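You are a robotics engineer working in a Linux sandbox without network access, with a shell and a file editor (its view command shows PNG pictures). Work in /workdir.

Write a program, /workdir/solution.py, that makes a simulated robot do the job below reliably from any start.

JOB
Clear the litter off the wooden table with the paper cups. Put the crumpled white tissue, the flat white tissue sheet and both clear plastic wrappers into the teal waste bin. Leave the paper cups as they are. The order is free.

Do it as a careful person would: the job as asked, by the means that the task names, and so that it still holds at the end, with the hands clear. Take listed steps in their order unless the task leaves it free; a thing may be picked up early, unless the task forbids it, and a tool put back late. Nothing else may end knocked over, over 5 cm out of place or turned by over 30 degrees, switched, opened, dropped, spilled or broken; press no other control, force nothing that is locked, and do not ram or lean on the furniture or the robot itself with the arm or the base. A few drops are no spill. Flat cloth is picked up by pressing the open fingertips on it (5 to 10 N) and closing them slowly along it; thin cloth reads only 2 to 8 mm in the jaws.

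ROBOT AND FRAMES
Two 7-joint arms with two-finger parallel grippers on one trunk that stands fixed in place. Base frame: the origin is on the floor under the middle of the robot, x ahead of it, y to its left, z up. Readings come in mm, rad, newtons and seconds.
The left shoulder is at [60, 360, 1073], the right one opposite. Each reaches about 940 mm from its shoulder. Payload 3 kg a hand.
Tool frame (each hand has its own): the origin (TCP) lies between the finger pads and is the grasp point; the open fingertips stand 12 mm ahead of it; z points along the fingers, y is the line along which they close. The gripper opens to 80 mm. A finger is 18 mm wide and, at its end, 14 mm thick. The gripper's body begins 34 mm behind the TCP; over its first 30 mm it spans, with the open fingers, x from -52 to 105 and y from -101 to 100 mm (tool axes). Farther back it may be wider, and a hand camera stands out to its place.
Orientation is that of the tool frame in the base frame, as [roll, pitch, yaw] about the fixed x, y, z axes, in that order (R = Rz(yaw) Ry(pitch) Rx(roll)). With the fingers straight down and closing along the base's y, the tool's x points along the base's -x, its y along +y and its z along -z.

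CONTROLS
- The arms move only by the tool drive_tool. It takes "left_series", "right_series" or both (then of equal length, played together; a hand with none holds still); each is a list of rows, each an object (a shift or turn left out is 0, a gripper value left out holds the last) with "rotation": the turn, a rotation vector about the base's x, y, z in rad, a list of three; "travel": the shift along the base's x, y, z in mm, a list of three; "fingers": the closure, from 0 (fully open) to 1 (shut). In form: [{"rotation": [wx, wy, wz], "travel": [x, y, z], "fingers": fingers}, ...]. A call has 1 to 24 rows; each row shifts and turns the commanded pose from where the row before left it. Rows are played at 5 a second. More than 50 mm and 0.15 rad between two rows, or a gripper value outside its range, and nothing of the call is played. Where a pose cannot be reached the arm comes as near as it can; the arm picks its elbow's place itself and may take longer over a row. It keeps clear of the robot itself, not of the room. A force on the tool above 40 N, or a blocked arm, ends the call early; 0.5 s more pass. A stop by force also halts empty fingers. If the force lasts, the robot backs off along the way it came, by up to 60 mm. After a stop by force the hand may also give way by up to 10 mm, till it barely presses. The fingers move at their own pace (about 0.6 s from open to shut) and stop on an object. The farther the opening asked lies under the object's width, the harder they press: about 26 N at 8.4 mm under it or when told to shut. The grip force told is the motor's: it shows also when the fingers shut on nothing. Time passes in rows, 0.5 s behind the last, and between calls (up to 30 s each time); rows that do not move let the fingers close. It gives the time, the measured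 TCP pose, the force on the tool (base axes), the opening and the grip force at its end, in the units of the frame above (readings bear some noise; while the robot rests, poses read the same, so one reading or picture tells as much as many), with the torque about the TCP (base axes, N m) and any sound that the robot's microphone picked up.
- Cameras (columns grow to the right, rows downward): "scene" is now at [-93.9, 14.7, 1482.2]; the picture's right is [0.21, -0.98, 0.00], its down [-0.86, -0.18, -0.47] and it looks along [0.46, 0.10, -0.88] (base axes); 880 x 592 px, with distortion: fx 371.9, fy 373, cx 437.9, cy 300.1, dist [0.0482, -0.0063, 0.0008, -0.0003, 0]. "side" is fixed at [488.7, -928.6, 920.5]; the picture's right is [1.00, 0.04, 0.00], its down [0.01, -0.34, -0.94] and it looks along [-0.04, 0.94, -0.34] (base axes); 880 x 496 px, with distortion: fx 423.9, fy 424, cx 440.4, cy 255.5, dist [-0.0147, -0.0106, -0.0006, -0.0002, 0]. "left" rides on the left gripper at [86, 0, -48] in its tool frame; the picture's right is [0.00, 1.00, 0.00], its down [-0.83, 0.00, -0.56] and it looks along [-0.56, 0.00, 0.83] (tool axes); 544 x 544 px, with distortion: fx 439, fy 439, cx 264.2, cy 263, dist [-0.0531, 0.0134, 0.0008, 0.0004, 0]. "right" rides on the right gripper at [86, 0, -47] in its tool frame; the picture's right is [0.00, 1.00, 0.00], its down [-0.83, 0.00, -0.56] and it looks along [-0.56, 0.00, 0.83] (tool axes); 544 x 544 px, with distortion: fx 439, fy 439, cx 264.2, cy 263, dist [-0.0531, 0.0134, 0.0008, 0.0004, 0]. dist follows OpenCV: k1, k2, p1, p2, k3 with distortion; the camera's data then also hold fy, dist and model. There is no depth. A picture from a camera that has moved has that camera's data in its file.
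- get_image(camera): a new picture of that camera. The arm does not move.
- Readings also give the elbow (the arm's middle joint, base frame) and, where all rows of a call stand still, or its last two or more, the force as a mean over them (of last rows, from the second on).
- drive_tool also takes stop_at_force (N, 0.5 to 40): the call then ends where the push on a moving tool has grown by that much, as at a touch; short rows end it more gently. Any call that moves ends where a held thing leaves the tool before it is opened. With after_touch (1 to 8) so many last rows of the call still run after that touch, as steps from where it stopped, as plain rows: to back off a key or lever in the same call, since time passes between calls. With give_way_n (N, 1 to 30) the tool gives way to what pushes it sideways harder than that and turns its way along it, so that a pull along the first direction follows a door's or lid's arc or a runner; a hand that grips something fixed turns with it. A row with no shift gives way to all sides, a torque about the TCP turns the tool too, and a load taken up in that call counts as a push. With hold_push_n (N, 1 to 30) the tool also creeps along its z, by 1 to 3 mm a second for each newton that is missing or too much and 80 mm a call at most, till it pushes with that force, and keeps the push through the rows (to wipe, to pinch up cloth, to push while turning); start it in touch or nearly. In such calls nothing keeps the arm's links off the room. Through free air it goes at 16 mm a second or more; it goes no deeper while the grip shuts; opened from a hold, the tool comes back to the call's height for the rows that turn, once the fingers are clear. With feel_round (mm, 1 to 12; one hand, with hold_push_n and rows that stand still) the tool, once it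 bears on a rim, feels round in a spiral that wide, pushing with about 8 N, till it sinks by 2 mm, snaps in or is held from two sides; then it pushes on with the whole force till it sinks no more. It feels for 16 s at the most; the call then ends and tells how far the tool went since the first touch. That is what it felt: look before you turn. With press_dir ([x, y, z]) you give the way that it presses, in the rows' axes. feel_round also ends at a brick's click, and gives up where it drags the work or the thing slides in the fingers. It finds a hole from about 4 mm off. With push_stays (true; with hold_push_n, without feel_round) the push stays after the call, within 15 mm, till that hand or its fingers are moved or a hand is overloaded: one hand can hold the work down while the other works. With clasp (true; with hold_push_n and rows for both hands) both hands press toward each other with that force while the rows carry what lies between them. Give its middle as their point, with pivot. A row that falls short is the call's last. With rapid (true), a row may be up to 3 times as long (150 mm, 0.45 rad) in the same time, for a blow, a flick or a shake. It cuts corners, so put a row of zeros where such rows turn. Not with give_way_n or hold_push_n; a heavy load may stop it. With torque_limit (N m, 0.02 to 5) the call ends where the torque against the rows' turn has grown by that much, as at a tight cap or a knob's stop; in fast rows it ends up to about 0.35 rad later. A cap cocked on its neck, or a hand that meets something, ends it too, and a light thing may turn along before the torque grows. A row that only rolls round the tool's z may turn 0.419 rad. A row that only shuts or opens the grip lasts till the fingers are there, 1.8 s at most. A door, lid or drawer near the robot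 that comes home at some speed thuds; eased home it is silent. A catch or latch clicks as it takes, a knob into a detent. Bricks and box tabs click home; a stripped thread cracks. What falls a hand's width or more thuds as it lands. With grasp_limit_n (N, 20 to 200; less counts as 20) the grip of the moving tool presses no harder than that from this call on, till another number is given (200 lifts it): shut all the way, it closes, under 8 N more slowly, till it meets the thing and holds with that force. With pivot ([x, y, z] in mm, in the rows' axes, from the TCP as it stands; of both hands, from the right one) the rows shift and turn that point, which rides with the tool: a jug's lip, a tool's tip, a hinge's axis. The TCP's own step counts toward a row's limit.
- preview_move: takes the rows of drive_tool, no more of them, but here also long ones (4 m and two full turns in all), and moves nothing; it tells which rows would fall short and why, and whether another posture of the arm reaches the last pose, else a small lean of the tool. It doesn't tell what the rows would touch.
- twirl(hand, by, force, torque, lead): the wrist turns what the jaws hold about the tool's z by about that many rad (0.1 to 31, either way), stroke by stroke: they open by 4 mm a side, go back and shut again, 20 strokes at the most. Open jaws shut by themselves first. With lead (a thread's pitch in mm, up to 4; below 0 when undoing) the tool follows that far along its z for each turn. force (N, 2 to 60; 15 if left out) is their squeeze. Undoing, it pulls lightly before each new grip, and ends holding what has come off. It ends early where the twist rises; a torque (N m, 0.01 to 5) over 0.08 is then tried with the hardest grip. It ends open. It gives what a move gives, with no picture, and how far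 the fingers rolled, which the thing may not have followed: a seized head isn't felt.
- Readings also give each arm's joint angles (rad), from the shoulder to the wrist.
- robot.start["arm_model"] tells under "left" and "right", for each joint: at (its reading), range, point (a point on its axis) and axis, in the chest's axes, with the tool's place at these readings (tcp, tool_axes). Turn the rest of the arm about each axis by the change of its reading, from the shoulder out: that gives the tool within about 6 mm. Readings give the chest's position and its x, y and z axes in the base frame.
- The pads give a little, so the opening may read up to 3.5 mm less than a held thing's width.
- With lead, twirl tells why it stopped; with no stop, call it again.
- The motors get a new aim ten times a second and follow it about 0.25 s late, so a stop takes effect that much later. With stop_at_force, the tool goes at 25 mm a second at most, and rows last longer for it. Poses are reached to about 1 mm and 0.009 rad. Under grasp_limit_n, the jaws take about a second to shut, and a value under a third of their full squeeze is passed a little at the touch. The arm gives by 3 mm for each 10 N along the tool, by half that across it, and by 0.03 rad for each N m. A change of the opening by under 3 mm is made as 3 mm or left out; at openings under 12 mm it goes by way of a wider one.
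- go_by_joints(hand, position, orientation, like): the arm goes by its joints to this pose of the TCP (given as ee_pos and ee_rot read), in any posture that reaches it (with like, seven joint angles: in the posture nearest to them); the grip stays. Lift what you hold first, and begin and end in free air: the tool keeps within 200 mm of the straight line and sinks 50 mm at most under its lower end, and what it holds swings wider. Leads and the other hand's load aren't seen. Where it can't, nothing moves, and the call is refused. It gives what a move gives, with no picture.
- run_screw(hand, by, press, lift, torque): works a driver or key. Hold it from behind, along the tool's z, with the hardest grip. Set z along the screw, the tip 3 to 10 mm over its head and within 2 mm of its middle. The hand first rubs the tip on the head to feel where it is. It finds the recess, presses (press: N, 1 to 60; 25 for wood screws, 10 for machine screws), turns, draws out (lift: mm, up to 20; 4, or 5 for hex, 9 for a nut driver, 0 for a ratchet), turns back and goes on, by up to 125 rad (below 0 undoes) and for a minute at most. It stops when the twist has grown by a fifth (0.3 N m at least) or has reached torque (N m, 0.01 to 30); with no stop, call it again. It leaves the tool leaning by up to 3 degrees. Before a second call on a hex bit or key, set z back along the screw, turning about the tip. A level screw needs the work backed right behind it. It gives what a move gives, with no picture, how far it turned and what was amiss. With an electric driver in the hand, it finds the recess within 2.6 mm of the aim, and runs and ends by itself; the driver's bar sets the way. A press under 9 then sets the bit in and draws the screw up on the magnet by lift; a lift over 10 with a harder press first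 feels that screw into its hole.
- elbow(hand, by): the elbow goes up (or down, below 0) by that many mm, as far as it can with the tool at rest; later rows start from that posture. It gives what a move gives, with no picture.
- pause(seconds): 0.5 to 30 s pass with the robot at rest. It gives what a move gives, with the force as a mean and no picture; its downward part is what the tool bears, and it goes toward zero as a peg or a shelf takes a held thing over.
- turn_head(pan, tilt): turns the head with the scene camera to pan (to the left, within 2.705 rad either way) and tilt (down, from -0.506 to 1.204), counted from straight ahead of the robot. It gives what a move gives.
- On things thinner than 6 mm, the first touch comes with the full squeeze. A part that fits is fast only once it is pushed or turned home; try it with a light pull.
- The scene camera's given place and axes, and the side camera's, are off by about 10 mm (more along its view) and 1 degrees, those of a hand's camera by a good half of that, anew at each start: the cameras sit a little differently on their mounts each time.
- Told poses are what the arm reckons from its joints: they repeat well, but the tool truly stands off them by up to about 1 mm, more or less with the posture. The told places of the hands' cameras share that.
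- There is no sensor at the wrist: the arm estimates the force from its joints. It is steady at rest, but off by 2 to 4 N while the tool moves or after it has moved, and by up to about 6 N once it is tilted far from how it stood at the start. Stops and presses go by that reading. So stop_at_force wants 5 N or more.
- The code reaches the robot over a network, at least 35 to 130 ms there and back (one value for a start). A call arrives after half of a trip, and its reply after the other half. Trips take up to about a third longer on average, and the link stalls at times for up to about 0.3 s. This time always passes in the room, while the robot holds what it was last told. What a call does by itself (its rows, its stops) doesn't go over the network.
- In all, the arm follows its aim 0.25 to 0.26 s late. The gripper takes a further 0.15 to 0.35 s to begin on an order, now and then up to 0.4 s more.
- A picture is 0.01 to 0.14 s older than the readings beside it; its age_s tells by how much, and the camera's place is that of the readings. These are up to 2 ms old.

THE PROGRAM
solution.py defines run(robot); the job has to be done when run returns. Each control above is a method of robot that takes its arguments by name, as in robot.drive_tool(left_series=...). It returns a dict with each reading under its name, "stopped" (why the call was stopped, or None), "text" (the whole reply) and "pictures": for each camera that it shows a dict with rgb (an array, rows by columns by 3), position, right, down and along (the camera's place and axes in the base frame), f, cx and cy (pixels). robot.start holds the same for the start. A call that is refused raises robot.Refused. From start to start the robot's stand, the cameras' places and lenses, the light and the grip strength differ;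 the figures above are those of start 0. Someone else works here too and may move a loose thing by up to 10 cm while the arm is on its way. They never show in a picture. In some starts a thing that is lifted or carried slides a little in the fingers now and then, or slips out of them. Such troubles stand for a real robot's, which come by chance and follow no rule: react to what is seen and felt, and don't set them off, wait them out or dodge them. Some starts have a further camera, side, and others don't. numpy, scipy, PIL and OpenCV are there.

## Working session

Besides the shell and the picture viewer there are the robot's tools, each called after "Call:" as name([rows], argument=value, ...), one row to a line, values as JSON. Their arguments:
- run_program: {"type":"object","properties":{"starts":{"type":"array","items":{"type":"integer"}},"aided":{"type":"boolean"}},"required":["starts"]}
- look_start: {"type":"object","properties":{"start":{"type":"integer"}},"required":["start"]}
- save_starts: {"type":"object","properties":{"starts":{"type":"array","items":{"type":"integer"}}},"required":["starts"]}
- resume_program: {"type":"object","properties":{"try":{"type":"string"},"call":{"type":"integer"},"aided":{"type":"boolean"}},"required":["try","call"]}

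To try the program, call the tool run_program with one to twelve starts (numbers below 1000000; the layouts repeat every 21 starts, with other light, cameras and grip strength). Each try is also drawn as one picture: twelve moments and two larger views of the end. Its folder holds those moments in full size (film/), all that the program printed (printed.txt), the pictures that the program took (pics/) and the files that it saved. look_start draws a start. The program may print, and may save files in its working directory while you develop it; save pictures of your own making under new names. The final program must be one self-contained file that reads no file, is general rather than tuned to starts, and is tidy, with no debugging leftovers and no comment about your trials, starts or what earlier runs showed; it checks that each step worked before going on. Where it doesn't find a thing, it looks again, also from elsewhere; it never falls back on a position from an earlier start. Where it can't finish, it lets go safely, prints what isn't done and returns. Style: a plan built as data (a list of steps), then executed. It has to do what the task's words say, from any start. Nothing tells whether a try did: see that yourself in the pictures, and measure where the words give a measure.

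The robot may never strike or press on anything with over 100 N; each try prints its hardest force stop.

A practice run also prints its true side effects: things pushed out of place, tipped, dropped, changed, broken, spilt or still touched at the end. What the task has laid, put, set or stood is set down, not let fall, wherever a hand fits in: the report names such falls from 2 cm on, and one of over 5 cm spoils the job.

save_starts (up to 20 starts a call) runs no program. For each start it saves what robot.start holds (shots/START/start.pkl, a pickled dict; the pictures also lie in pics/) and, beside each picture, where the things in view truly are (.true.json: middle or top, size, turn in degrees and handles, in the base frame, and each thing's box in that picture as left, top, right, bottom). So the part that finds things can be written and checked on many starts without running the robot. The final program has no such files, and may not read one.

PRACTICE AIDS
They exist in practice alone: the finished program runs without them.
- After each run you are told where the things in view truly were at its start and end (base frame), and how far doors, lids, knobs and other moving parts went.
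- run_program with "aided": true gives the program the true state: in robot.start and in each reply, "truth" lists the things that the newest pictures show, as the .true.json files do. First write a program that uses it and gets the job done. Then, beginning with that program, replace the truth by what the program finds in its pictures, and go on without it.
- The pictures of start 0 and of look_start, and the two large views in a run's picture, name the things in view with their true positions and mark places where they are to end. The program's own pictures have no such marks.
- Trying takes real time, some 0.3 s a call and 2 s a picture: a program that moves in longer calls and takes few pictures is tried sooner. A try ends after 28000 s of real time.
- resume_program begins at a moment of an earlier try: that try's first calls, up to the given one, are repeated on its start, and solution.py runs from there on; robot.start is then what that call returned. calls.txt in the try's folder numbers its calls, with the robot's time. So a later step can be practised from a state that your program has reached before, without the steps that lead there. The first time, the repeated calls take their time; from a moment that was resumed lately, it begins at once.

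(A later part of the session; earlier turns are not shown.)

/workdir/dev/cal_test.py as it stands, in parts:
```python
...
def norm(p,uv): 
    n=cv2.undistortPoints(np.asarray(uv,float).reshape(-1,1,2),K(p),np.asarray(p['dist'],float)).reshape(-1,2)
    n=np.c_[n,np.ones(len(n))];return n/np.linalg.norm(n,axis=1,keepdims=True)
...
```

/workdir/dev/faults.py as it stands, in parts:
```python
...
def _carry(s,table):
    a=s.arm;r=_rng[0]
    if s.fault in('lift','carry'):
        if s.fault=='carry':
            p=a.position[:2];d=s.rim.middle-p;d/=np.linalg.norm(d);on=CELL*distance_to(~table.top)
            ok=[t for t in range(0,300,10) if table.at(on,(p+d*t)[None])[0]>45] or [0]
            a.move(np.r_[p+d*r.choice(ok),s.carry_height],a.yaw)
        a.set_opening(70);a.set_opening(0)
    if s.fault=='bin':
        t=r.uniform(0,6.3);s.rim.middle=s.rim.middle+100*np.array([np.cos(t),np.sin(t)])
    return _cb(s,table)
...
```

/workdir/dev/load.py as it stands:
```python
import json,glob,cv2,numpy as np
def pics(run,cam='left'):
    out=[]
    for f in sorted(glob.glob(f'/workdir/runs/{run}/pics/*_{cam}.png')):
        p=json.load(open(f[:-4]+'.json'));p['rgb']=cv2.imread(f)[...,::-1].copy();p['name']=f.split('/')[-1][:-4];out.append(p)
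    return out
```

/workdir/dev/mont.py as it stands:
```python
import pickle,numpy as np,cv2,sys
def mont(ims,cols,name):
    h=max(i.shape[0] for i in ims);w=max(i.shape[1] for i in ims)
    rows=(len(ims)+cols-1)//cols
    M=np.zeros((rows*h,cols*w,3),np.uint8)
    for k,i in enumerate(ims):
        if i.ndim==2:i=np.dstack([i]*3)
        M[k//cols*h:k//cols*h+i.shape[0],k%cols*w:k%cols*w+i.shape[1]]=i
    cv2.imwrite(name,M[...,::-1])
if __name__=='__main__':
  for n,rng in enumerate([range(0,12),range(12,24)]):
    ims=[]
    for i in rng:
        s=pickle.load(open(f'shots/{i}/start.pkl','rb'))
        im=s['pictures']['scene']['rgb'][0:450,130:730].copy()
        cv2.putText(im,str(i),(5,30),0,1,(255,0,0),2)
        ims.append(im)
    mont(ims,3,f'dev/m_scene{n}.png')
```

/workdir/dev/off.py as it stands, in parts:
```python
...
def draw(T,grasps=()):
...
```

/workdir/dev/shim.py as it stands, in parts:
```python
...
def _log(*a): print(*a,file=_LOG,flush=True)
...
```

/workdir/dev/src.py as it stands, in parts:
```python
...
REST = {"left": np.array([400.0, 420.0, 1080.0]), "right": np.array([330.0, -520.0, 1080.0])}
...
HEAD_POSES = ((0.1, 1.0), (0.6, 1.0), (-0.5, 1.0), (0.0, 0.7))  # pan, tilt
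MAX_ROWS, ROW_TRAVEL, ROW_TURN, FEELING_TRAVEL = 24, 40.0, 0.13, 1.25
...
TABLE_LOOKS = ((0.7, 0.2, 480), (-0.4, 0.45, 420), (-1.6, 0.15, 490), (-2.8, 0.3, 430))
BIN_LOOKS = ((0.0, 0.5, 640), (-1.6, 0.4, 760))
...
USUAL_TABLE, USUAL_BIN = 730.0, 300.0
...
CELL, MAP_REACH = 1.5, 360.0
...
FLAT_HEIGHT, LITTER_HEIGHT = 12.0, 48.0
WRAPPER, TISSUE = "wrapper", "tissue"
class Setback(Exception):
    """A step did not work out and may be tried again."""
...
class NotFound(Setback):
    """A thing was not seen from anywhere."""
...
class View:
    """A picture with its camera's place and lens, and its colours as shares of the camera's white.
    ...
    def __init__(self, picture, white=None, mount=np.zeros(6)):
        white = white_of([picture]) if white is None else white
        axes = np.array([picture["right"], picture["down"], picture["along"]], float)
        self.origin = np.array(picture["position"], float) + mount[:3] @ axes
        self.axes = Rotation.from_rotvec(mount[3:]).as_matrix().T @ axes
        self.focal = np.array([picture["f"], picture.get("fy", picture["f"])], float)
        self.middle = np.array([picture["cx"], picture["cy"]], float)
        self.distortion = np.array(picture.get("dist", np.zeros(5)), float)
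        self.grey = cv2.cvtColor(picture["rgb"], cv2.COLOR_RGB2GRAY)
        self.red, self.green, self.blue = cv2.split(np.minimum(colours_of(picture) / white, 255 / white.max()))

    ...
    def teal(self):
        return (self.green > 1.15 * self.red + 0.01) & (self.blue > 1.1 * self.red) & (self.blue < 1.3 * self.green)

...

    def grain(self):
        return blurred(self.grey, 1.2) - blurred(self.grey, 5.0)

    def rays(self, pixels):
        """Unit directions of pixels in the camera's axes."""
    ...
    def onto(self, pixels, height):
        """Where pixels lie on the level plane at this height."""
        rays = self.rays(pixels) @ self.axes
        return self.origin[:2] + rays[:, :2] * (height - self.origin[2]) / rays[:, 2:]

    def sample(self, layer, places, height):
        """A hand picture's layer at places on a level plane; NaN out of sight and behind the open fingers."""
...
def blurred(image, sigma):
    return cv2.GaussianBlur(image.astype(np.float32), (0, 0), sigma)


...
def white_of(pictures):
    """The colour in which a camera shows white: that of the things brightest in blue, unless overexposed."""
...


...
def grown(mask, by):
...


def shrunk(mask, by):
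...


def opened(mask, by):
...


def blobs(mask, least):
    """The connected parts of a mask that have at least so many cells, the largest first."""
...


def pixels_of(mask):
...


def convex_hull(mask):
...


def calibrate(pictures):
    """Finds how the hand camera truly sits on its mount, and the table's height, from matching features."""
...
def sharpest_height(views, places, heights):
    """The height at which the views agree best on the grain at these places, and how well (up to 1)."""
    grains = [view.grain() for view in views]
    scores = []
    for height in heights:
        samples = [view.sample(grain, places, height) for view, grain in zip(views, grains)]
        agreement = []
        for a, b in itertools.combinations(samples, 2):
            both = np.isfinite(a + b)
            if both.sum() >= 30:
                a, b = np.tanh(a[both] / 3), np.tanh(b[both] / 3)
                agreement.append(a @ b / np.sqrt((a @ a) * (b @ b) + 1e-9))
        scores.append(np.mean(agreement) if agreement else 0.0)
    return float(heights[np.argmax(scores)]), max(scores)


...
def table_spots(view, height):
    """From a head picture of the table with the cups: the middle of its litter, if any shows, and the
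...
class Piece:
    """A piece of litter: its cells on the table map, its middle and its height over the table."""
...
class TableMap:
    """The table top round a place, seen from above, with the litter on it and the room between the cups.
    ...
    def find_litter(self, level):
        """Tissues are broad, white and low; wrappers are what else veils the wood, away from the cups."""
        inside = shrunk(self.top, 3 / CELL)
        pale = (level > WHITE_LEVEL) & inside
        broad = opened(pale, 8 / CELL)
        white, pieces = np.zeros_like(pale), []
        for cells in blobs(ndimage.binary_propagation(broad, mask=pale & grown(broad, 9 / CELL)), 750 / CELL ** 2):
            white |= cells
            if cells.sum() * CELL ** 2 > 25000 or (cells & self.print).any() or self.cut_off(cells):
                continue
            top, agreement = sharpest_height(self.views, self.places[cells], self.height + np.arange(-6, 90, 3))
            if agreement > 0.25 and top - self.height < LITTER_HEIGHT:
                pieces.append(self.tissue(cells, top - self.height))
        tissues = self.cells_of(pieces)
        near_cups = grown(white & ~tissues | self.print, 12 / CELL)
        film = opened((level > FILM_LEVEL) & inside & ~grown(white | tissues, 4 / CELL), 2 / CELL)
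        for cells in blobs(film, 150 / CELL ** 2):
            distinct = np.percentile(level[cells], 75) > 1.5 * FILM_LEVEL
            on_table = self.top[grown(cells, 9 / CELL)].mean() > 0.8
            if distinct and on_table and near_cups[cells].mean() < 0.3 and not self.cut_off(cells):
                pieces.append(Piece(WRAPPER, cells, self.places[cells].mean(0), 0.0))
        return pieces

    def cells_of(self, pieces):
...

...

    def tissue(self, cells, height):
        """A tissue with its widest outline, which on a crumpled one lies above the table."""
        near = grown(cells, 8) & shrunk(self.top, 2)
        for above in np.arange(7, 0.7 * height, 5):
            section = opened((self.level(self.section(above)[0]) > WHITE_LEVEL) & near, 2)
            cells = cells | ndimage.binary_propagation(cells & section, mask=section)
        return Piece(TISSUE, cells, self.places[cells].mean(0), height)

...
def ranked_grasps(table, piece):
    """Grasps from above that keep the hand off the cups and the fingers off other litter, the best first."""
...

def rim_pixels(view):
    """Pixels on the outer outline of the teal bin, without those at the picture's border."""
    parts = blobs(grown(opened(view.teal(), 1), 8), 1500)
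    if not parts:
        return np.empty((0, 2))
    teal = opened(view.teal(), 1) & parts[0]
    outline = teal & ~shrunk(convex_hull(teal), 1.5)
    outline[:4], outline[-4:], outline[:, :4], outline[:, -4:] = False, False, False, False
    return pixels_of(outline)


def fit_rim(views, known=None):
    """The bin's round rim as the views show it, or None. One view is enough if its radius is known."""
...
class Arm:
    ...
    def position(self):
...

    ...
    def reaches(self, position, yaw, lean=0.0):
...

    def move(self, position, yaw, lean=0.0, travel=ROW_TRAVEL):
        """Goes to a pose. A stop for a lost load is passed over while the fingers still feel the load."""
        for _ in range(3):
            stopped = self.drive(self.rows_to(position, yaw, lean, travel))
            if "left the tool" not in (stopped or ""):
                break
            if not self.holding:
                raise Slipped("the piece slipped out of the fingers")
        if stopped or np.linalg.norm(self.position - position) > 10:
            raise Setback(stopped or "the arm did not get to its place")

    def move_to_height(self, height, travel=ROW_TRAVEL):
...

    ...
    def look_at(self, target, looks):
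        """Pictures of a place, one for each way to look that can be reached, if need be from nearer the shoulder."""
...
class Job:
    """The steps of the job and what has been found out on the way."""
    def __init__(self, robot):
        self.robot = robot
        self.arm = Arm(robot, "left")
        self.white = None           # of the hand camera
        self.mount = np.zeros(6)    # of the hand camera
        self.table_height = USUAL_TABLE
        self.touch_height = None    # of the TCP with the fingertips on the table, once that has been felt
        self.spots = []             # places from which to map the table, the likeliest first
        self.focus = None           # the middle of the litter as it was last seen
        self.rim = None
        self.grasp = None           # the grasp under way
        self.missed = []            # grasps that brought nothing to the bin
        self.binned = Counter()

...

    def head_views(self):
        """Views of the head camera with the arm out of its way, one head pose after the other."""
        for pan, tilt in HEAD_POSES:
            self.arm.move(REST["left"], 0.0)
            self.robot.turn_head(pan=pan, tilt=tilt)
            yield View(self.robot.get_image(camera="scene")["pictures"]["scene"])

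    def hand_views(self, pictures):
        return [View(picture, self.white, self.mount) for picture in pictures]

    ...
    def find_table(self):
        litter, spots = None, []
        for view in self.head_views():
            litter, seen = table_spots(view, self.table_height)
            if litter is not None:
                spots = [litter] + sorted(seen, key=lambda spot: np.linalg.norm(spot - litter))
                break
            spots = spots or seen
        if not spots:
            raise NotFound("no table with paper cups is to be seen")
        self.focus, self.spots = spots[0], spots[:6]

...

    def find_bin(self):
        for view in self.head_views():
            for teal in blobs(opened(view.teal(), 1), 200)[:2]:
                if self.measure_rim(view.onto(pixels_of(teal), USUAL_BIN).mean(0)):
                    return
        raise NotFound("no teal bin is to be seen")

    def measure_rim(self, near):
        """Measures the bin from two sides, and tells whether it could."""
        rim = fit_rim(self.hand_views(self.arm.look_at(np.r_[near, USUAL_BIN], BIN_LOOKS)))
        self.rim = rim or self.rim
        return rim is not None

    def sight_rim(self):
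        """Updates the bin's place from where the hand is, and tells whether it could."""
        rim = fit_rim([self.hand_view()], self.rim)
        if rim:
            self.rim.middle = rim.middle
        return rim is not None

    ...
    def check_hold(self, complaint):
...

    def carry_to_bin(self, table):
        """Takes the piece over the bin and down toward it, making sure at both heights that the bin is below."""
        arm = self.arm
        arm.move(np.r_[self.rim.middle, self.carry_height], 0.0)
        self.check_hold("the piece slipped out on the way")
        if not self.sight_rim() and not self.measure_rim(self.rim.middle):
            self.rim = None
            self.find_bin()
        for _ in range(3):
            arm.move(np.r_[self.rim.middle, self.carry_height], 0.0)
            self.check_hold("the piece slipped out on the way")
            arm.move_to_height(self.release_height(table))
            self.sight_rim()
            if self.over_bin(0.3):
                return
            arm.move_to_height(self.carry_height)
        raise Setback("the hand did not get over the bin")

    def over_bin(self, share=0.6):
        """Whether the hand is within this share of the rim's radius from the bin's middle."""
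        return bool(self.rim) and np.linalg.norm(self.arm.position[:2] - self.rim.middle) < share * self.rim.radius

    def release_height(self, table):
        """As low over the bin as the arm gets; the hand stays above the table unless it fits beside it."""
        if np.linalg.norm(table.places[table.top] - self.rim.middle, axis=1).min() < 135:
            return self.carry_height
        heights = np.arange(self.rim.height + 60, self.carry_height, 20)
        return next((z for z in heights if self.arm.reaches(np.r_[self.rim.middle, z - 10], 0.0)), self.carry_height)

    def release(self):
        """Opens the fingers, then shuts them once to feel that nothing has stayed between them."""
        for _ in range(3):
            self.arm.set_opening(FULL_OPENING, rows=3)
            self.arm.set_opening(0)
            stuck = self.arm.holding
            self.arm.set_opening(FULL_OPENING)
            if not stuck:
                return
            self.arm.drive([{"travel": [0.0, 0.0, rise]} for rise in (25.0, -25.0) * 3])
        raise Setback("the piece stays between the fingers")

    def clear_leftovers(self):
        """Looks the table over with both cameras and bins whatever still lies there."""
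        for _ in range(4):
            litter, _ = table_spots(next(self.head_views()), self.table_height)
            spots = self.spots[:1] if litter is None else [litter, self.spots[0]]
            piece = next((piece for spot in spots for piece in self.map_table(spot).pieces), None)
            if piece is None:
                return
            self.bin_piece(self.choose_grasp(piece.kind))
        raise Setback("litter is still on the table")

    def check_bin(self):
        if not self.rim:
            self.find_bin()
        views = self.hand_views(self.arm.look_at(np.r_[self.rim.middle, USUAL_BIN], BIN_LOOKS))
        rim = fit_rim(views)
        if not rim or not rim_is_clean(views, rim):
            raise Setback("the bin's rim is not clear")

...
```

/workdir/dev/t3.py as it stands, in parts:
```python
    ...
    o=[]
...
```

View /workdir/dev/o.png

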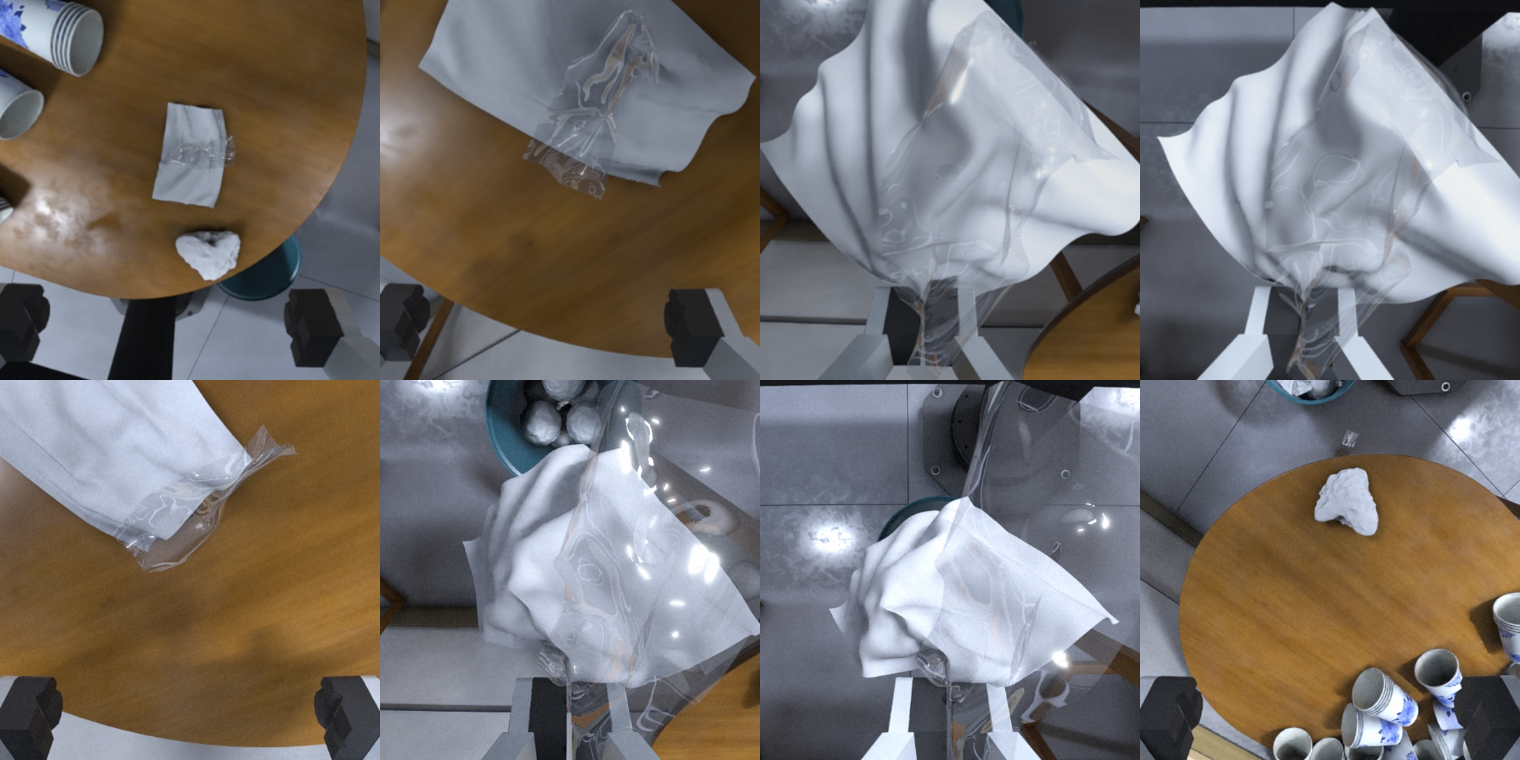

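```bash
cd /workdir/dev; cat > allsurv.py <<'E'
"""All four-view table surveys of a run, found from the log's order of MAP lines and the camera poses."""
import numpy as np,re,src as S
from load import pics
def surveys(run):
    P=pics(run)[1:];w=S.white_of(P[:4]);m,_=S.calibrate(P[:4])
    maps=[l for l in open(f'/workdir/runs/{run}/log.txt') if l.startswith('MAP')]
    z=float(maps[-1].split('] ')[1].split()[0]);out=[];i=0
    yaw=[np.arctan2(-p['right'][0],p['right'][1]) for p in P]
    while i+3<len(P):
        if all(abs(yaw[i+k]-S.TABLE_LOOKS[k][0])<.05 for k in range(4)):
            V=[S.View(p,w,m) for p in P[i:i+4]];c=np.median([v.onto([v.middle],z)[0] for v in V],0);out.append((V,c,z));i+=4
        else: i+=1
    return out
E
cat > loc.py <<'E'
import numpy as np,cv2,src as S,itertools,sys
from allsurv import surveys
from mont import mont
from scipy import ndimage
def sharp(T,box,above,cells,sig):
    g=np.nan_to_num([np.tanh(v.sample(G,T.places[box],T.height+above)/3) for v,G in zip(T.views,T.gr)])*cells
    own=(g**2).sum(0)
    return S.blurred(g.sum(0)**2-own,sig)/(3*S.blurred(own,sig)+1e-3)
ims=[]
for run,idx in(('016_start218',(1,3,5,9,20)),('012_start59',None),('014_start68',(1,11)),('016_start68',(-4,-2)),('016_start214',(4,)),('010_start49',(1,))):
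    SV=surveys(run)
    if idx is None: idx=range(3,min(8,len(SV)),2)
    for i in idx:
        V,c,z=SV[i];T=S.TableMap(V,c,z);T.gr=[v.grain() for v in V]
        cells=T.cells_of(p for p in T.pieces if p.kind=='tissue')
        if not cells.any(): continue
        mid=np.argwhere(cells).mean(0).astype(int);box=np.s_[max(mid[0]-90,0):mid[0]+90,max(mid[1]-90,0):mid[1]+90]
        H=np.arange(-3,43,3);st=np.array([sharp(T,box,h,cells[box],8) for h in H])
        hm=H[st.argmax(0)];d=st[H>=15].max(0)-st[H<12].max(0)
        a=cv2.applyColorMap(np.clip(hm*6+20,0,255).astype(np.uint8),cv2.COLORMAP_JET)[...,::-1]*cells[box][...,None]
        g=np.nan_to_num(V[2].sample(V[2].grey,T.places[box],z+8)).astype(np.uint8)
        b=np.dstack([g]*3);r=S.opened((d>0)&cells[box],8);cv2.drawContours(b,cv2.findContours(r.astype(np.uint8),cv2.RETR_LIST,cv2.CHAIN_APPROX_NONE)[0],-1,(255,0,0),1)
        ims+=[b,a.astype(np.uint8)]
mont(ims,8,'o.png')
E
time python loc.py
```

```text
real	0m23.861s
user	0m24.285s
sys	0m0.736s
```

View /workdir/dev/o.png

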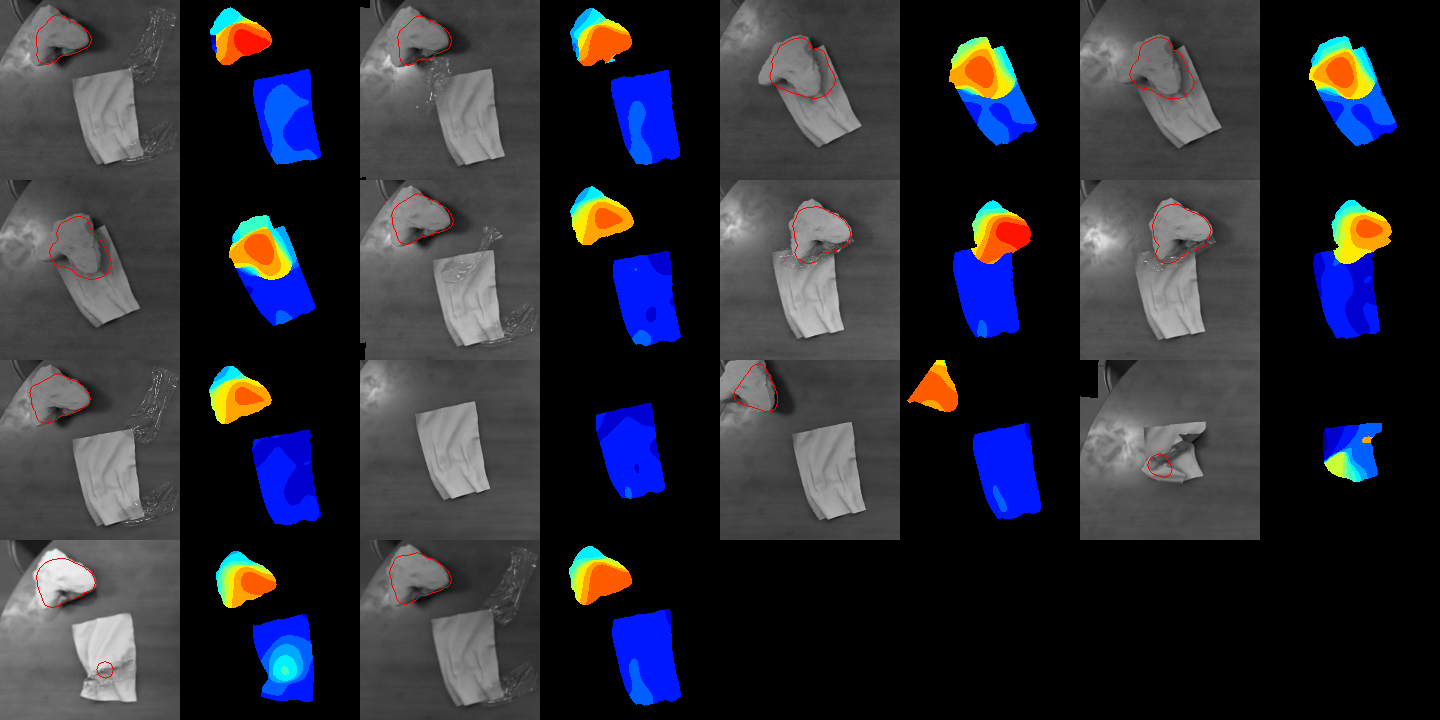

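```bash
cd /workdir/dev; cp src.py src_v14.py; python - <<'E'
s=open('src.py').read()
def rep(a,b,n=1):
    global s
    assert s.count(a)==n,(s.count(a),a)
    s=s.replace(a,b)
def between(a,b,new):
    global s
    i=s.index(a);j=s.index(b,i);s=s[:i]+new+s[j:]
# grain as an attribute
rep('''    def grain(self):
        return blurred(self.grey, 1.2) - blurred(self.grey, 5.0)

''','')
rep('''        self.red, self.green, self.blue = cv2''','''        self.grain = np.tanh((blurred(self.grey, 1.2) - blurred(self.grey, 5.0)) / 3)
        self.red, self.green, self.blue = cv2''')
rep('''    grains = [view.grain() for view in views]
''','')
rep('[view.sample(grain, places, height) for view, grain in zip(views, grains)]','[view.sample(view.grain, places, height) for view in views]')
rep('a, b = np.tanh(a[both] / 3), np.tanh(b[both] / 3)','a, b = a[both], b[both]')
rep('''                pieces.append(self.tissue(cells, top - self.height))
''','''                pieces += self.parted(cells) or [self.tissue(cells, top - self.height)]
''')
rep('''    def tissue(self, cells, height):''','''    def relief(self, cells):
        """For each of these cells, the height over the table at which the views agree best on the grain round it."""
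        heights, scores = np.arange(0, LITTER_HEIGHT, 3), []
        grains = np.zeros((len(self.views), *cells.shape))
        for above in heights:
            samples = [view.sample(view.grain, self.places[cells], self.height + above) for view in self.views]
            grains[:, cells] = np.nan_to_num(samples)
            scores.append(blurred(grains.sum(0) ** 2, 8) / (blurred((grains ** 2).sum(0), 8) + 1e-3))
        return heights[np.argmax(scores, 0)] * cells

    def parted(self, cells):
        """The crumpled and the flat tissue if these cells are the two lying together, else nothing."""
        relief = self.relief(cells)
        lumps, flats = (blobs(opened(part & cells, 9 / CELL), 2500 / CELL ** 2)
                        for part in (relief >= FLAT_HEIGHT, relief < FLAT_HEIGHT))
        if not lumps or not flats:
            return []
        return [self.tissue(part, np.median(relief[part])) for part in (lumps[0], flats[0])]

    def tissue(self, cells, height):''')
rep('''        near = grown(cells, 8) & shrunk(self.top, 2)
''','''        near = grown(cells, 8) & shrunk(self.top, 2)
''')
rep('''def rim_pixels(view):''','''def bin_places(view):
    """Roughly where a head picture shows the largest teal things."""
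    parts = blobs(grown(opened(view.teal(), 1), 2), 300)[:2]
    return [view.onto(pixels_of(convex_hull(part)), USUAL_BIN).mean(0) for part in parts]


def rim_pixels(view):''')
between('    def head_views(self):','    def hand_views(self','''    def head_view(self, pan, tilt):
        self.robot.turn_head(pan=pan, tilt=tilt)
        return View(self.robot.get_image(camera="scene")["pictures"]["scene"])

    def free_head_view(self, pose):
        """A view of the head camera with the arm out of its way."""
        self.arm.move(REST["left"], 0.0)
        return self.head_view(*pose)

''')
rep('''        for view in self.head_views():
            litter, seen = table_spots(view, self.table_height)
''','''        for pose in HEAD_POSES:
            litter, seen = table_spots(self.free_head_view(pose), self.table_height)
''')
between('    def find_bin(self):','    def sight_rim(self)','''    def find_bin(self):
        for pose in HEAD_POSES:
            for place in bin_places(self.free_head_view(pose)):
                self.rim = fit_rim(self.bin_views(place))
                if self.rim:
                    self.bin_sighting = pose, place
                    return
        raise NotFound("no teal bin is to be seen")

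    def bin_views(self, place):
        return self.hand_views(self.arm.look_at(np.r_[place, USUAL_BIN], BIN_LOOKS))

    def bin_unmoved(self):
        """Whether the head camera still sees the bin where it did."""
        pose, place = self.bin_sighting
        return any(np.linalg.norm(now - place) < 15 for now in bin_places(self.head_view(*pose)))

''')
rep('''        self.rim = None
        self.grasp = None ''','''        self.rim = None
        self.bin_sighting = None    # the head's pose, and where it saw the bin when the rim was measured
        self.grasp = None ''')
between('    def carry_to_bin(self, table):','    def over_bin(self','''    def carry_to_bin(self, table):
        """Takes the piece over the bin and down toward it, looking at both heights whether the bin is below.
        Where the piece hides the bin from the hand camera, the head camera has to see that it has not moved."""
        self.hold_over_bin()
        if not self.sight_rim() and not self.bin_unmoved():
            self.rim = None
            raise Setback("the bin no longer stands where it was seen")
        for _ in range(3):
            self.hold_over_bin()
            self.arm.move_to_height(self.release_height(table))
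            self.sight_rim()
            if self.over_bin(0.3):
                return
            self.arm.move_to_height(self.carry_height)
        raise Setback("the hand did not get over the bin")

    def hold_over_bin(self):
        self.arm.move(np.r_[self.rim.middle, self.carry_height], 0.0, within=0.3 * self.rim.radius)
        self.check_hold("the piece slipped out on the way")

''')
between('        if np.linalg.norm(table.places[table.top] - self.rim.middle','    def release(self)','''        place = self.arm.position[:2]
        if np.linalg.norm(table.places[table.top] - place, axis=1).min() < 135:
            return self.carry_height
        heights = np.arange(self.rim.height + 60, self.carry_height, 20)
        return next((z for z in heights if self.arm.reaches(np.r_[place, z - 10], 0.0)), self.carry_height)

''')
rep('table_spots(next(self.head_views()), self.table_height)','table_spots(self.free_head_view(HEAD_POSES[0]), self.table_height)')
rep('views = self.hand_views(self.arm.look_at(np.r_[self.rim.middle, USUAL_BIN], BIN_LOOKS))','views = self.bin_views(self.rim.middle)')
rep('def move(self, position, yaw, lean=0.0, travel=ROW_TRAVEL):','def move(self, position, yaw, lean=0.0, travel=ROW_TRAVEL, within=10.0):')
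rep('np.linalg.norm(self.position - position) > 10:','np.linalg.norm(self.position - position) > within:')
open('src.py','w').write(s)

f=open('faults.py').read()
f=f.replace("t=r.uniform(0,6.3);s.rim.middle=s.rim.middle+100*np.array([np.cos(t),np.sin(t)])","t=r.uniform(-1,2.2);d=100*np.array([np.cos(t),np.sin(t)])*[1,-1 if t<0 else .4];s.rim.middle=s.rim.middle+d;s.bin_sighting=s.bin_sighting[0],s.bin_sighting[1]+d")
open('faults.py','w').write(f)
h=open('shim.py').read()
h+='''_sr=Job.sight_rim
def _sight(s):
    if s.arm.position[2]>800:
        pose,place=s.bin_sighting;_log('HEAD',[np.round(p-place,1).tolist() for p in bin_places(s.head_view(*pose))])
    return _sr(s)
Job.sight_rim=_sight
'''
open('shim.py','w').write(h)
E
awk 'length>120{print FILENAME": "FNR": "length}' src.py
cat > loc2.py <<'E'
import numpy as np,src as S,time,cv2
from allsurv import surveys
from off import draw
from mont import mont
ims=[]
for run,idx in(('016_start218',(1,3,5,9,20)),('012_start59',(3,5,7)),('014_start68',(1,2)),('016_start68',(-4,-2)),('016_start214',(4,)),('010_start49',(1,))):
    SV=surveys(run)
    for i in idx:
        t=time.time();T=S.TableMap(*SV[i]);t=time.time()-t
        print(run,i,round(t,1),[(p.kind[0],p.middle.round().tolist(),int(p.height),int(p.cells.sum()*2.25)) for p in T.pieces])
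        P=sorted([p for p in T.pieces if p.kind=='tissue'],key=lambda p:p.flat)[:1]
        ims.append(draw(T,[g for p in P for g in S.ranked_grasps(T,p)[:1]])[120:360,120:360])
mont(ims,7,'o.png')
E
export OMP_NUM_THREADS=1 OPENBLAS_NUM_THREADS=1; python loc2.py; python t3.py
```

```text
016_start218 1 1.2 [('t', [648.0, 146.0], 3, 10811), ('t', [528.0, 71.0], 27, 5168), ('w', [540.0, 212.0], 0, 4306), ('w', [689.0, 220.0], 0, 2025)]
016_start218 3 1.2 [('t', [646.0, 143.0], 3, 10914), ('t', [529.0, 70.0], 27, 5391), ('w', [595.0, 88.0], 0, 1986)]
016_start218 5 0.9 [('t', [609.0, 111.0], 24, 8217), ('t', [673.0, 137.0], 6, 5888)]
016_start218 9 0.9 [('t', [606.0, 112.0], 24, 8192), ('t', [671.0, 138.0], 6, 5991)]
016_start218 20 1.0 [('t', [602.0, 107.0], 27, 8349), ('t', [667.0, 132.0], 3, 5978)]
012_start59 3 1.3 [('t', [648.0, 146.0], 3, 10836), ('t', [526.0, 73.0], 27, 5418), ('w', [691.0, 220.0], 0, 2187), ('w', [557.0, 184.0], 0, 423)]
012_start59 5 1.0 [('t', [568.0, 160.0], 30, 6882), ('t', [654.0, 144.0], 3, 9616)]
012_start59 7 0.9 [('t', [563.0, 161.0], 24, 6959), ('t', [651.0, 145.0], 3, 9643)]
014_start68 1 1.2 [('t', [650.0, 146.0], 3, 10910), ('t', [528.0, 70.0], 24, 5316), ('w', [542.0, 214.0], 0, 4608), ('w', [693.0, 220.0], 0, 2191)]
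014_start68 2 1.2 [('t', [645.0, 143.0], 3, 10872), ('t', [528.0, 70.0], 24, 5348), ('w', [541.0, 191.0], 0, 8284)]
016_start68 -4 1.3 [('t', [648.0, 145.0], 3, 10928), ('t', [525.0, 39.0], 30, 3514)]
016_start68 -2 0.8 [('t', [608.0, 103.0], 6, 6079)]
016_start214 4 1.2 [('t', [644.0, 85.0], 6, 9623), ('t', [526.0, 19.0], 24, 5087)]
010_start49 1 1.7 [('t', [648.0, 94.0], 3, 11184), ('t', [526.0, 19.0], 27, 5406), ('w', [540.0, 163.0], 0, 4657), ('w', [689.0, 170.0], 0, 2218)]
70 1
011_start54 11 [[657, 205]] []
```

```bash
cd /workdir/dev; python - <<'E'
s=open('src.py').read()
a='''        return [self.tissue(part, np.median(relief[part])) for part in (lumps[0], flats[0])]
'''
assert a in s
s=s.replace(a,'''        return [Piece(TISSUE, part, self.places[part].mean(0), np.median(relief[part]))
                for part in (lumps[0], flats[0])]
''')
open('src.py','w').write(s)
E
cat src.py shim.py faults.py > ../solution.py
```

```text
(no output)
```

Call:
run_program(starts=[218,215,214,213], aided=true)

```text
start 218: the program ran to its end; ended at 437 s after 284 calls; force stops 0; side effects: none; picture: runs/017_start218/film.png
truly, at the start (base frame, mm): crumpled tissue middle [528.0, 72.0, 726.0]; teal waste bin middle [345.0, -172.0, 165.0], turned -90.0 degrees; clear plastic wrapper middle [542.0, 212.0, 715.0], its own corners [[497.0, 254.0, 724.0], [480.0, 212.0, 711.0], [578.0, 163.0, 718.0], [602.0, 202.0, 716.0]], 79% lying open; tissue sheet middle [651.0, 145.0, 714.0], its own corners [[576.0, 180.0, 711.0], [593.0, 94.0, 722.0], [721.0, 131.0, 720.0], [710.0, 198.0, 710.0]], 90% lying open; clear plastic wrapper middle [695.0, 210.0, 719.0], its own corners [[687.0, 253.0, 726.0], [654.0, 237.0, 725.0], [700.0, 160.0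, 722.0], [721.0, 176.0, 713.0]], 73% lying open; paper cup middle [493.0, 414.0, 743.0], turned 153.0 degrees; paper cup middle [495.0, 418.0, 742.0], turned 153.0 degrees; paper cup middle [498.0, 423.0, 742.0], turned 153.0 degrees; paper cup middle [501.0, 428.0, 741.0], turned 153.0 degrees; paper cup middle [548.0, 532.0, 758.0], turned -56.0 degrees; paper cup middle [548.0, 532.0, 753.0], turned -56.0 degrees; paper cup middle [646.0, 404.0, 741.0], turned -22.0 degrees; paper cup middle [680.0, 554.0, 795.0], turned -175.0 degrees; paper cup middle [681.0, 559.0, 794.0], turned -74.0 degrees; paper cup middle [655.0, 488.0, 742.0], turned -117.0 degrees; paper cup middle [663.0, 484.0, 742.0], turned 80.0 degrees
truly, at the end (base frame, mm): 
Done: move the arms out of the head camera's way.
Done: find the table with the cups.
Done: measure the table.
Done: find the bin.
Setback (put both wrappers into the bin): the piece slipped out on the way.
Done: put both wrappers into the bin.
Setback (put the crumpled and the flat tissue into the bin): the piece no longer lies where it was seen.
Setback (put the crumpled and the flat tissue into the bin): the piece no longer lies where it was seen.
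Done: put the crumpled and the flat tissue into the bin.
Done: make sure that no litter is left on the table.
Done: make sure that nothing hangs on the bin's rim.
Done: draw the hand back.

start 215: the program ran to its end; ended at 775 s after 554 calls; force stops 0; side effects: tissue sheet on the floor; picture: runs/017_start215/film.png
truly, at the start (base frame, mm): crumpled tissue middle [528.0, 72.0, 726.0]; teal waste bin middle [345.0, -172.0, 165.0], turned -90.0 degrees; clear plastic wrapper middle [542.0, 212.0, 715.0], its own corners [[497.0, 254.0, 724.0], [480.0, 212.0, 711.0], [578.0, 163.0, 718.0], [602.0, 202.0, 716.0]], 79% lying open; tissue sheet middle [651.0, 145.0, 714.0], its own corners [[576.0, 180.0, 711.0], [593.0, 94.0, 722.0], [721.0, 131.0, 720.0], [710.0, 198.0, 710.0]], 90% lying open; clear plastic wrapper middle [695.0, 210.0, 719.0], its own corners [[687.0, 253.0, 726.0], [654.0, 237.0, 725.0], [700.0, 160.0, 722.0], [721.0, 176.0, 713.0]], 73% lying open; paper cup middle [493.0, 414.0, 743.0], turned 153.0 degrees; paper cup middle [495.0, 418.0, 742.0], turned 153.0 degrees; paper cup middle [498.0, 423.0, 742.0], turned 153.0 degrees; paper cup middle [501.0, 428.0, 741.0], turned 153.0 degrees; paper cup middle [548.0, 532.0, 758.0], turned -56.0 degrees; paper cup middle [548.0, 532.0, 753.0], turned -56.0 degrees; paper cup middle [646.0, 404.0, 741.0], turned -22.0 degrees; paper cup middle [655.0, 488.0, 742.0], turned -117.0 degrees; paper cup middle [680.0, 554.0, 795.0], turned -175.0 degrees; paper cup middle [663.0, 484.0, 742.0], turned 80.0 degrees; paper cup middle [681.0, 559.0, 794.0], turned -74.0 degrees
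truly, at the end (base frame, mm): 
Done: move the arms out of the head camera's way.
Done: find the table with the cups.
Done: measure the table.
Done: find the bin.
Setback (put both wrappers into the bin): the piece no longer lies where it was seen.
Setback (put both wrappers into the bin): the piece no longer lies where it was seen.
Done: put both wrappers into the bin.
Setback (put the crumpled and the flat tissue into the bin): the piece slipped out on the way.
Setback (put the crumpled and the flat tissue into the bin): the piece slipped out on the way.
Setback (put the crumpled and the flat tissue into the bin): the piece stays between the fingers.
Setback (put the crumpled and the flat tissue into the bin): the arm did not get to its place.
Setback (put the crumpled and the flat tissue into the bin): no further tissue is to be seen on the table.
Done: make sure that no litter is left on the table.
Done: make sure that nothing hangs on the bin's rim.
Setback (put the crumpled and the flat tissue into the bin): no further tissue is to be seen on the table.
Done: draw the hand back.
Not done: put the crumpled and the flat tissue into the bin.

start 214: the program ran to its end; ended at 327 s after 233 calls; force stops 0; side effects: none; picture: runs/017_start214/film.png
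truly, at the start (base frame, mm): crumpled tissue middle [528.0, 22.0, 726.0]; teal waste bin middle [345.0, -222.0, 165.0], turned -90.0 degrees; clear plastic wrapper middle [542.0, 162.0, 715.0], its own corners [[497.0, 204.0, 724.0], [480.0, 162.0, 711.0], [578.0, 113.0, 718.0], [602.0, 152.0, 716.0]], 79% lying open; tissue sheet middle [651.0, 95.0, 714.0], its own corners [[576.0, 130.0, 711.0], [593.0, 44.0, 722.0], [721.0, 81.0, 720.0], [710.0, 148.0, 710.0]], 90% lying open; clear plastic wrapper middle [695.0, 160.0, 719.0], its own corners [[687.0, 203.0, 726.0], [654.0, 187.0, 725.0], [700.0, 110.0, 722.0], [721.0, 126.0, 713.0]], 73% lying open; paper cup middle [646.0, 354.0, 741.0], turned -22.0 degrees; paper cup middle [493.0, 364.0, 743.0], turned 153.0 degrees; paper cup middle [495.0, 368.0, 742.0], turned 153.0 degrees; paper cup middle [498.0, 373.0, 742.0], turned 153.0 degrees; paper cup middle [501.0, 378.0, 741.0], turned 153.0 degrees; paper cup middle [741.0, 299.0, 743.0], turned 9.0 degrees; paper cup middle [741.0, 305.0, 743.0], turned 144.0 degrees; paper cup middle [741.0, 310.0, 742.0], turned 144.0 degrees; paper cup middle [741.0, 315.0, 742.0], turned 32.0 degrees; paper cup middle [741.0, 321.0, 741.0], turned 9.0 degrees; paper cup middle [655.0, 438.0, 742.0], turned -117.0 degrees
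truly, at the end (base frame, mm): 
Done: move the arms out of the head camera's way.
Done: find the table with the cups.
Done: measure the table.
Done: find the bin.
Setback (put both wrappers into the bin): the piece no longer lies where it was seen.
Done: put both wrappers into the bin.
Done: put the crumpled and the flat tissue into the bin.
Done: make sure that no litter is left on the table.
Done: make sure that nothing hangs on the bin's rim.
Done: draw the hand back.

start 213: the program ran to its end; ended at 421 s after 283 calls; force stops 0; side effects: none; picture: runs/017_start213/film.png
truly, at the start (base frame, mm): crumpled tissue middle [578.0, 73.0, 726.0]; teal waste bin middle [395.0, -172.0, 165.0], turned -90.0 degrees; clear plastic wrapper middle [591.0, 212.0, 715.0], its own corners [[547.0, 254.0, 724.0], [530.0, 212.0, 711.0], [628.0, 163.0, 718.0], [652.0, 202.0, 716.0]], 79% lying open; tissue sheet middle [701.0, 145.0, 714.0], its own corners [[626.0, 180.0, 711.0], [643.0, 95.0, 722.0], [771.0, 131.0, 720.0], [760.0, 198.0, 710.0]], 90% lying open; clear plastic wrapper middle [745.0, 210.0, 719.0], its own corners [[737.0, 253.0, 726.0], [704.0, 238.0, 725.0], [750.0, 160.0, 722.0], [771.0, 176.0, 713.0]], 73% lying open; paper cup middle [543.0, 414.0, 743.0], turned 153.0 degrees; paper cup middle [545.0, 418.0, 742.0], turned 153.0 degrees; paper cup middle [548.0, 423.0, 742.0], turned 153.0 degrees; paper cup middle [551.0, 428.0, 741.0], turned 153.0 degrees; paper cup middle [696.0, 404.0, 741.0], turned -22.0 degrees; paper cup middle [791.0, 349.0, 743.0], turned 9.0 degrees; paper cup middle [791.0, 355.0, 743.0], turned 144.0 degrees; paper cup middle [791.0, 360.0, 742.0], turned 144.0 degrees; paper cup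 middle [791.0, 366.0, 742.0], turned 32.0 degrees; paper cup middle [791.0, 371.0, 741.0], turned 9.0 degrees; paper cup middle [705.0, 488.0, 742.0], turned -117.0 degrees
truly, at the end (base frame, mm): 
Done: move the arms out of the head camera's way.
Done: find the table with the cups.
Done: measure the table.
Done: find the bin.
Setback (put both wrappers into the bin): the piece slipped out on the way.
Setback (put both wrappers into the bin): the piece slipped out on the way.
Done: put both wrappers into the bin.
Setback (put the crumpled and the flat tissue into the bin): the piece slipped out on the way.
Done: put the crumpled and the flat tissue into the bin.
Done: make sure that no litter is left on the table.
Done: make sure that nothing hangs on the bin's rim.
Done: draw the hand back.
```

```bash
cd /workdir/dev; python summ.py 017; grep -h HEAD ../runs/017*/log.txt | tr '\n' ' '
```

```text
== 017_start213 CAL [-0.8  1.2  5.7] [ 0.21  0.2  -0.29] 710.8  [ 395 , -171], .323, .137 maps 9 tz ['710.8']
  w [589. 215.] -0.52 64 <<carry>> T0.51 touch722.3 12.0/0 1.6/39
  w [736. 228.] -1.31 64 T0.61 touch722.3 12.0/0 2.0/0 rel[393, -170, 443]
  w [499. 151.] 0.0 64 <<lift>> T-0.01 touch722.2 12.0/0 1.6/40
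  w [531. 148.] -0.52 64 T0.21 touch722.1 12.6/0 1.6/40 rel[393, -171, 443]
  t [587.  55.] -0.79 80.0 <<lift>> T0.98 touch722.3 STOP<the held thing left the to>z725 12.1/7 21.4/5
  t [585.  55.] 0.52 80.0 T0.98 touch722.4 22.2/10 21.0/5 rel[393, -171, 443]
  t [701. 146.] -1.05 60 <<bin>> T0.99 touch723.5 12.8/1 1.9/40 RIM-NONE rel[395, -171, 443]
== 017_start214 CAL [ 5.4 -0.6  1.5] [ 0.02 -0.31 -0.89] 711.1  [ 344, -223], .319, .136 maps 7 tz ['709.1']
  w [540. 162.] -0.52 64 <<bin>> T0.4 touch722.3 10.9/0 1.6/42 rel[346, -224, 460]
  w [686. 173.] -1.31 64 <<move>> touch722.3 12.8/0 1.6/41 rel[668, 98, 739] F0.03
  w [557.  95.] 0.26 64 T0.41 touch722.3 12.5/0 1.6/41 rel[346, -223, 459]
  t [533.   1.] -1.05 80.0 <<bin>> T0.93 touch722.4 STOP<the held thing left the to>z725 19.5/10 RIM-NONE rel[347, -224, 460]
  t [647.  93.] -1.05 60 <<bin>> T0.95 touch723.6 11.2/0 1.9/41 RIM-NONE rel[346, -223, 460]
== 017_start215 CAL [-0.9 -2.7  1.6] [-0.14  0.16 -0.04] 711.7  [ 344, -171], .340, .133 maps 27 tz ['713.7']
  w [541. 215.] -0.52 64 <<move>> touch722.5 12.0/0 1.6/28 rel[477, 176, 743] F-0.03
  w [492. 146.] -0.52 64 T0.49 touch722.3 11.6/0 1.6/28 rel[343, -173, 420]
  w [686. 224.] -1.31 64 <<move>> touch722.2 12.0/0 1.6/28 rel[712, 176, 744] F0.01
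  w [752. 146.] -0.26 64 T0.42 touch722.2 12.6/0 1.6/28 RIM-NONE rel[348, -177, 421]
  t [530.  53.] -1.05 80.0 <<lift>> T0.99 touch722.3 21.4/6
  t [564.  74.] 0.26 80.0 T0.97 touch722.5 STOP<the held thing left the to>z725 16.4/7 21.2/4 rel[345, -172, 420]
  t [652. 146.] -1.05 60 <<lift>> T0.99 touch723.4 11.8/0 1.8/28
  t [666. 157.] -2.36 60 T0.98 touch723.6 12.6/1 2.4/28 rel[344, -172, 421] 2.4/28 rel[344, -172, 421] 2.4/28 rel[344, -172, 421] 2.4/29 rel[343, -172, 422]
  t [478. 242.] -2.36 60 T0.94 touch723.6 12.6/0 2.0/28
== 017_start218 CAL [-5.2 -0.   3.4] [-0.26  0.28  0.21] 709.2  [ 345, -172], .322, .135 maps 9 tz ['709.2']
  w [543. 211.] -0.52 64 <<bin>> T0.41 touch722.9 12.0/0 1.8/22 rel[350, -171, 423]
  w [683. 226.] -1.31 64 <<carry>> T0.56 touch723.3 11.8/0 1.8/0
  w [653.  82.] -1.31 64 T0.56 touch723.0 13.1/0 1.0/22 RIM-NONE rel[351, -174, 422]
  t [524.  80.] -1.57 80.0 <<move>> touch722.9 22.2/9 rel[612, 94, 739] F0.12
  t [605.  62.] -2.36 80.0 T0.97 touch722.9 STOP<the held thing left the to>z726 34.1/7 RIM-NONE rel[350, -173, 422]
  t [647. 144.] -1.05 60 <<move>> touch724.1 11.2/0 2.4/4 rel[721, 170, 739] F0.
  t [723. 167.] -1.05 60 T0.97 touch724.5 11.5/1 3.0/4 rel[348, -173, 422]
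HEAD [[-0.2, -0.1]] HEAD [[-0.1, -0.3]] HEAD [[-0.4, -0.3]] HEAD [[11.2, -39.8]] HEAD [[-97.2, -8.8]] HEAD [[-98.2, -9.0]] HEAD [[-84.8, -48.2]] HEAD [[-148.2, -79.2]] HEAD [[4.0, -1.2]] HEAD [[3.5, -0.9]] HEAD [[2.9, -0.3]] HEAD [[3.0, -1.5]] HEAD [[-100.0, -10.1]] HEAD [[-98.4, -12.3]] HEAD [[-99.9, -11.1]] HEAD [[-101.3, -10.7]] 
```

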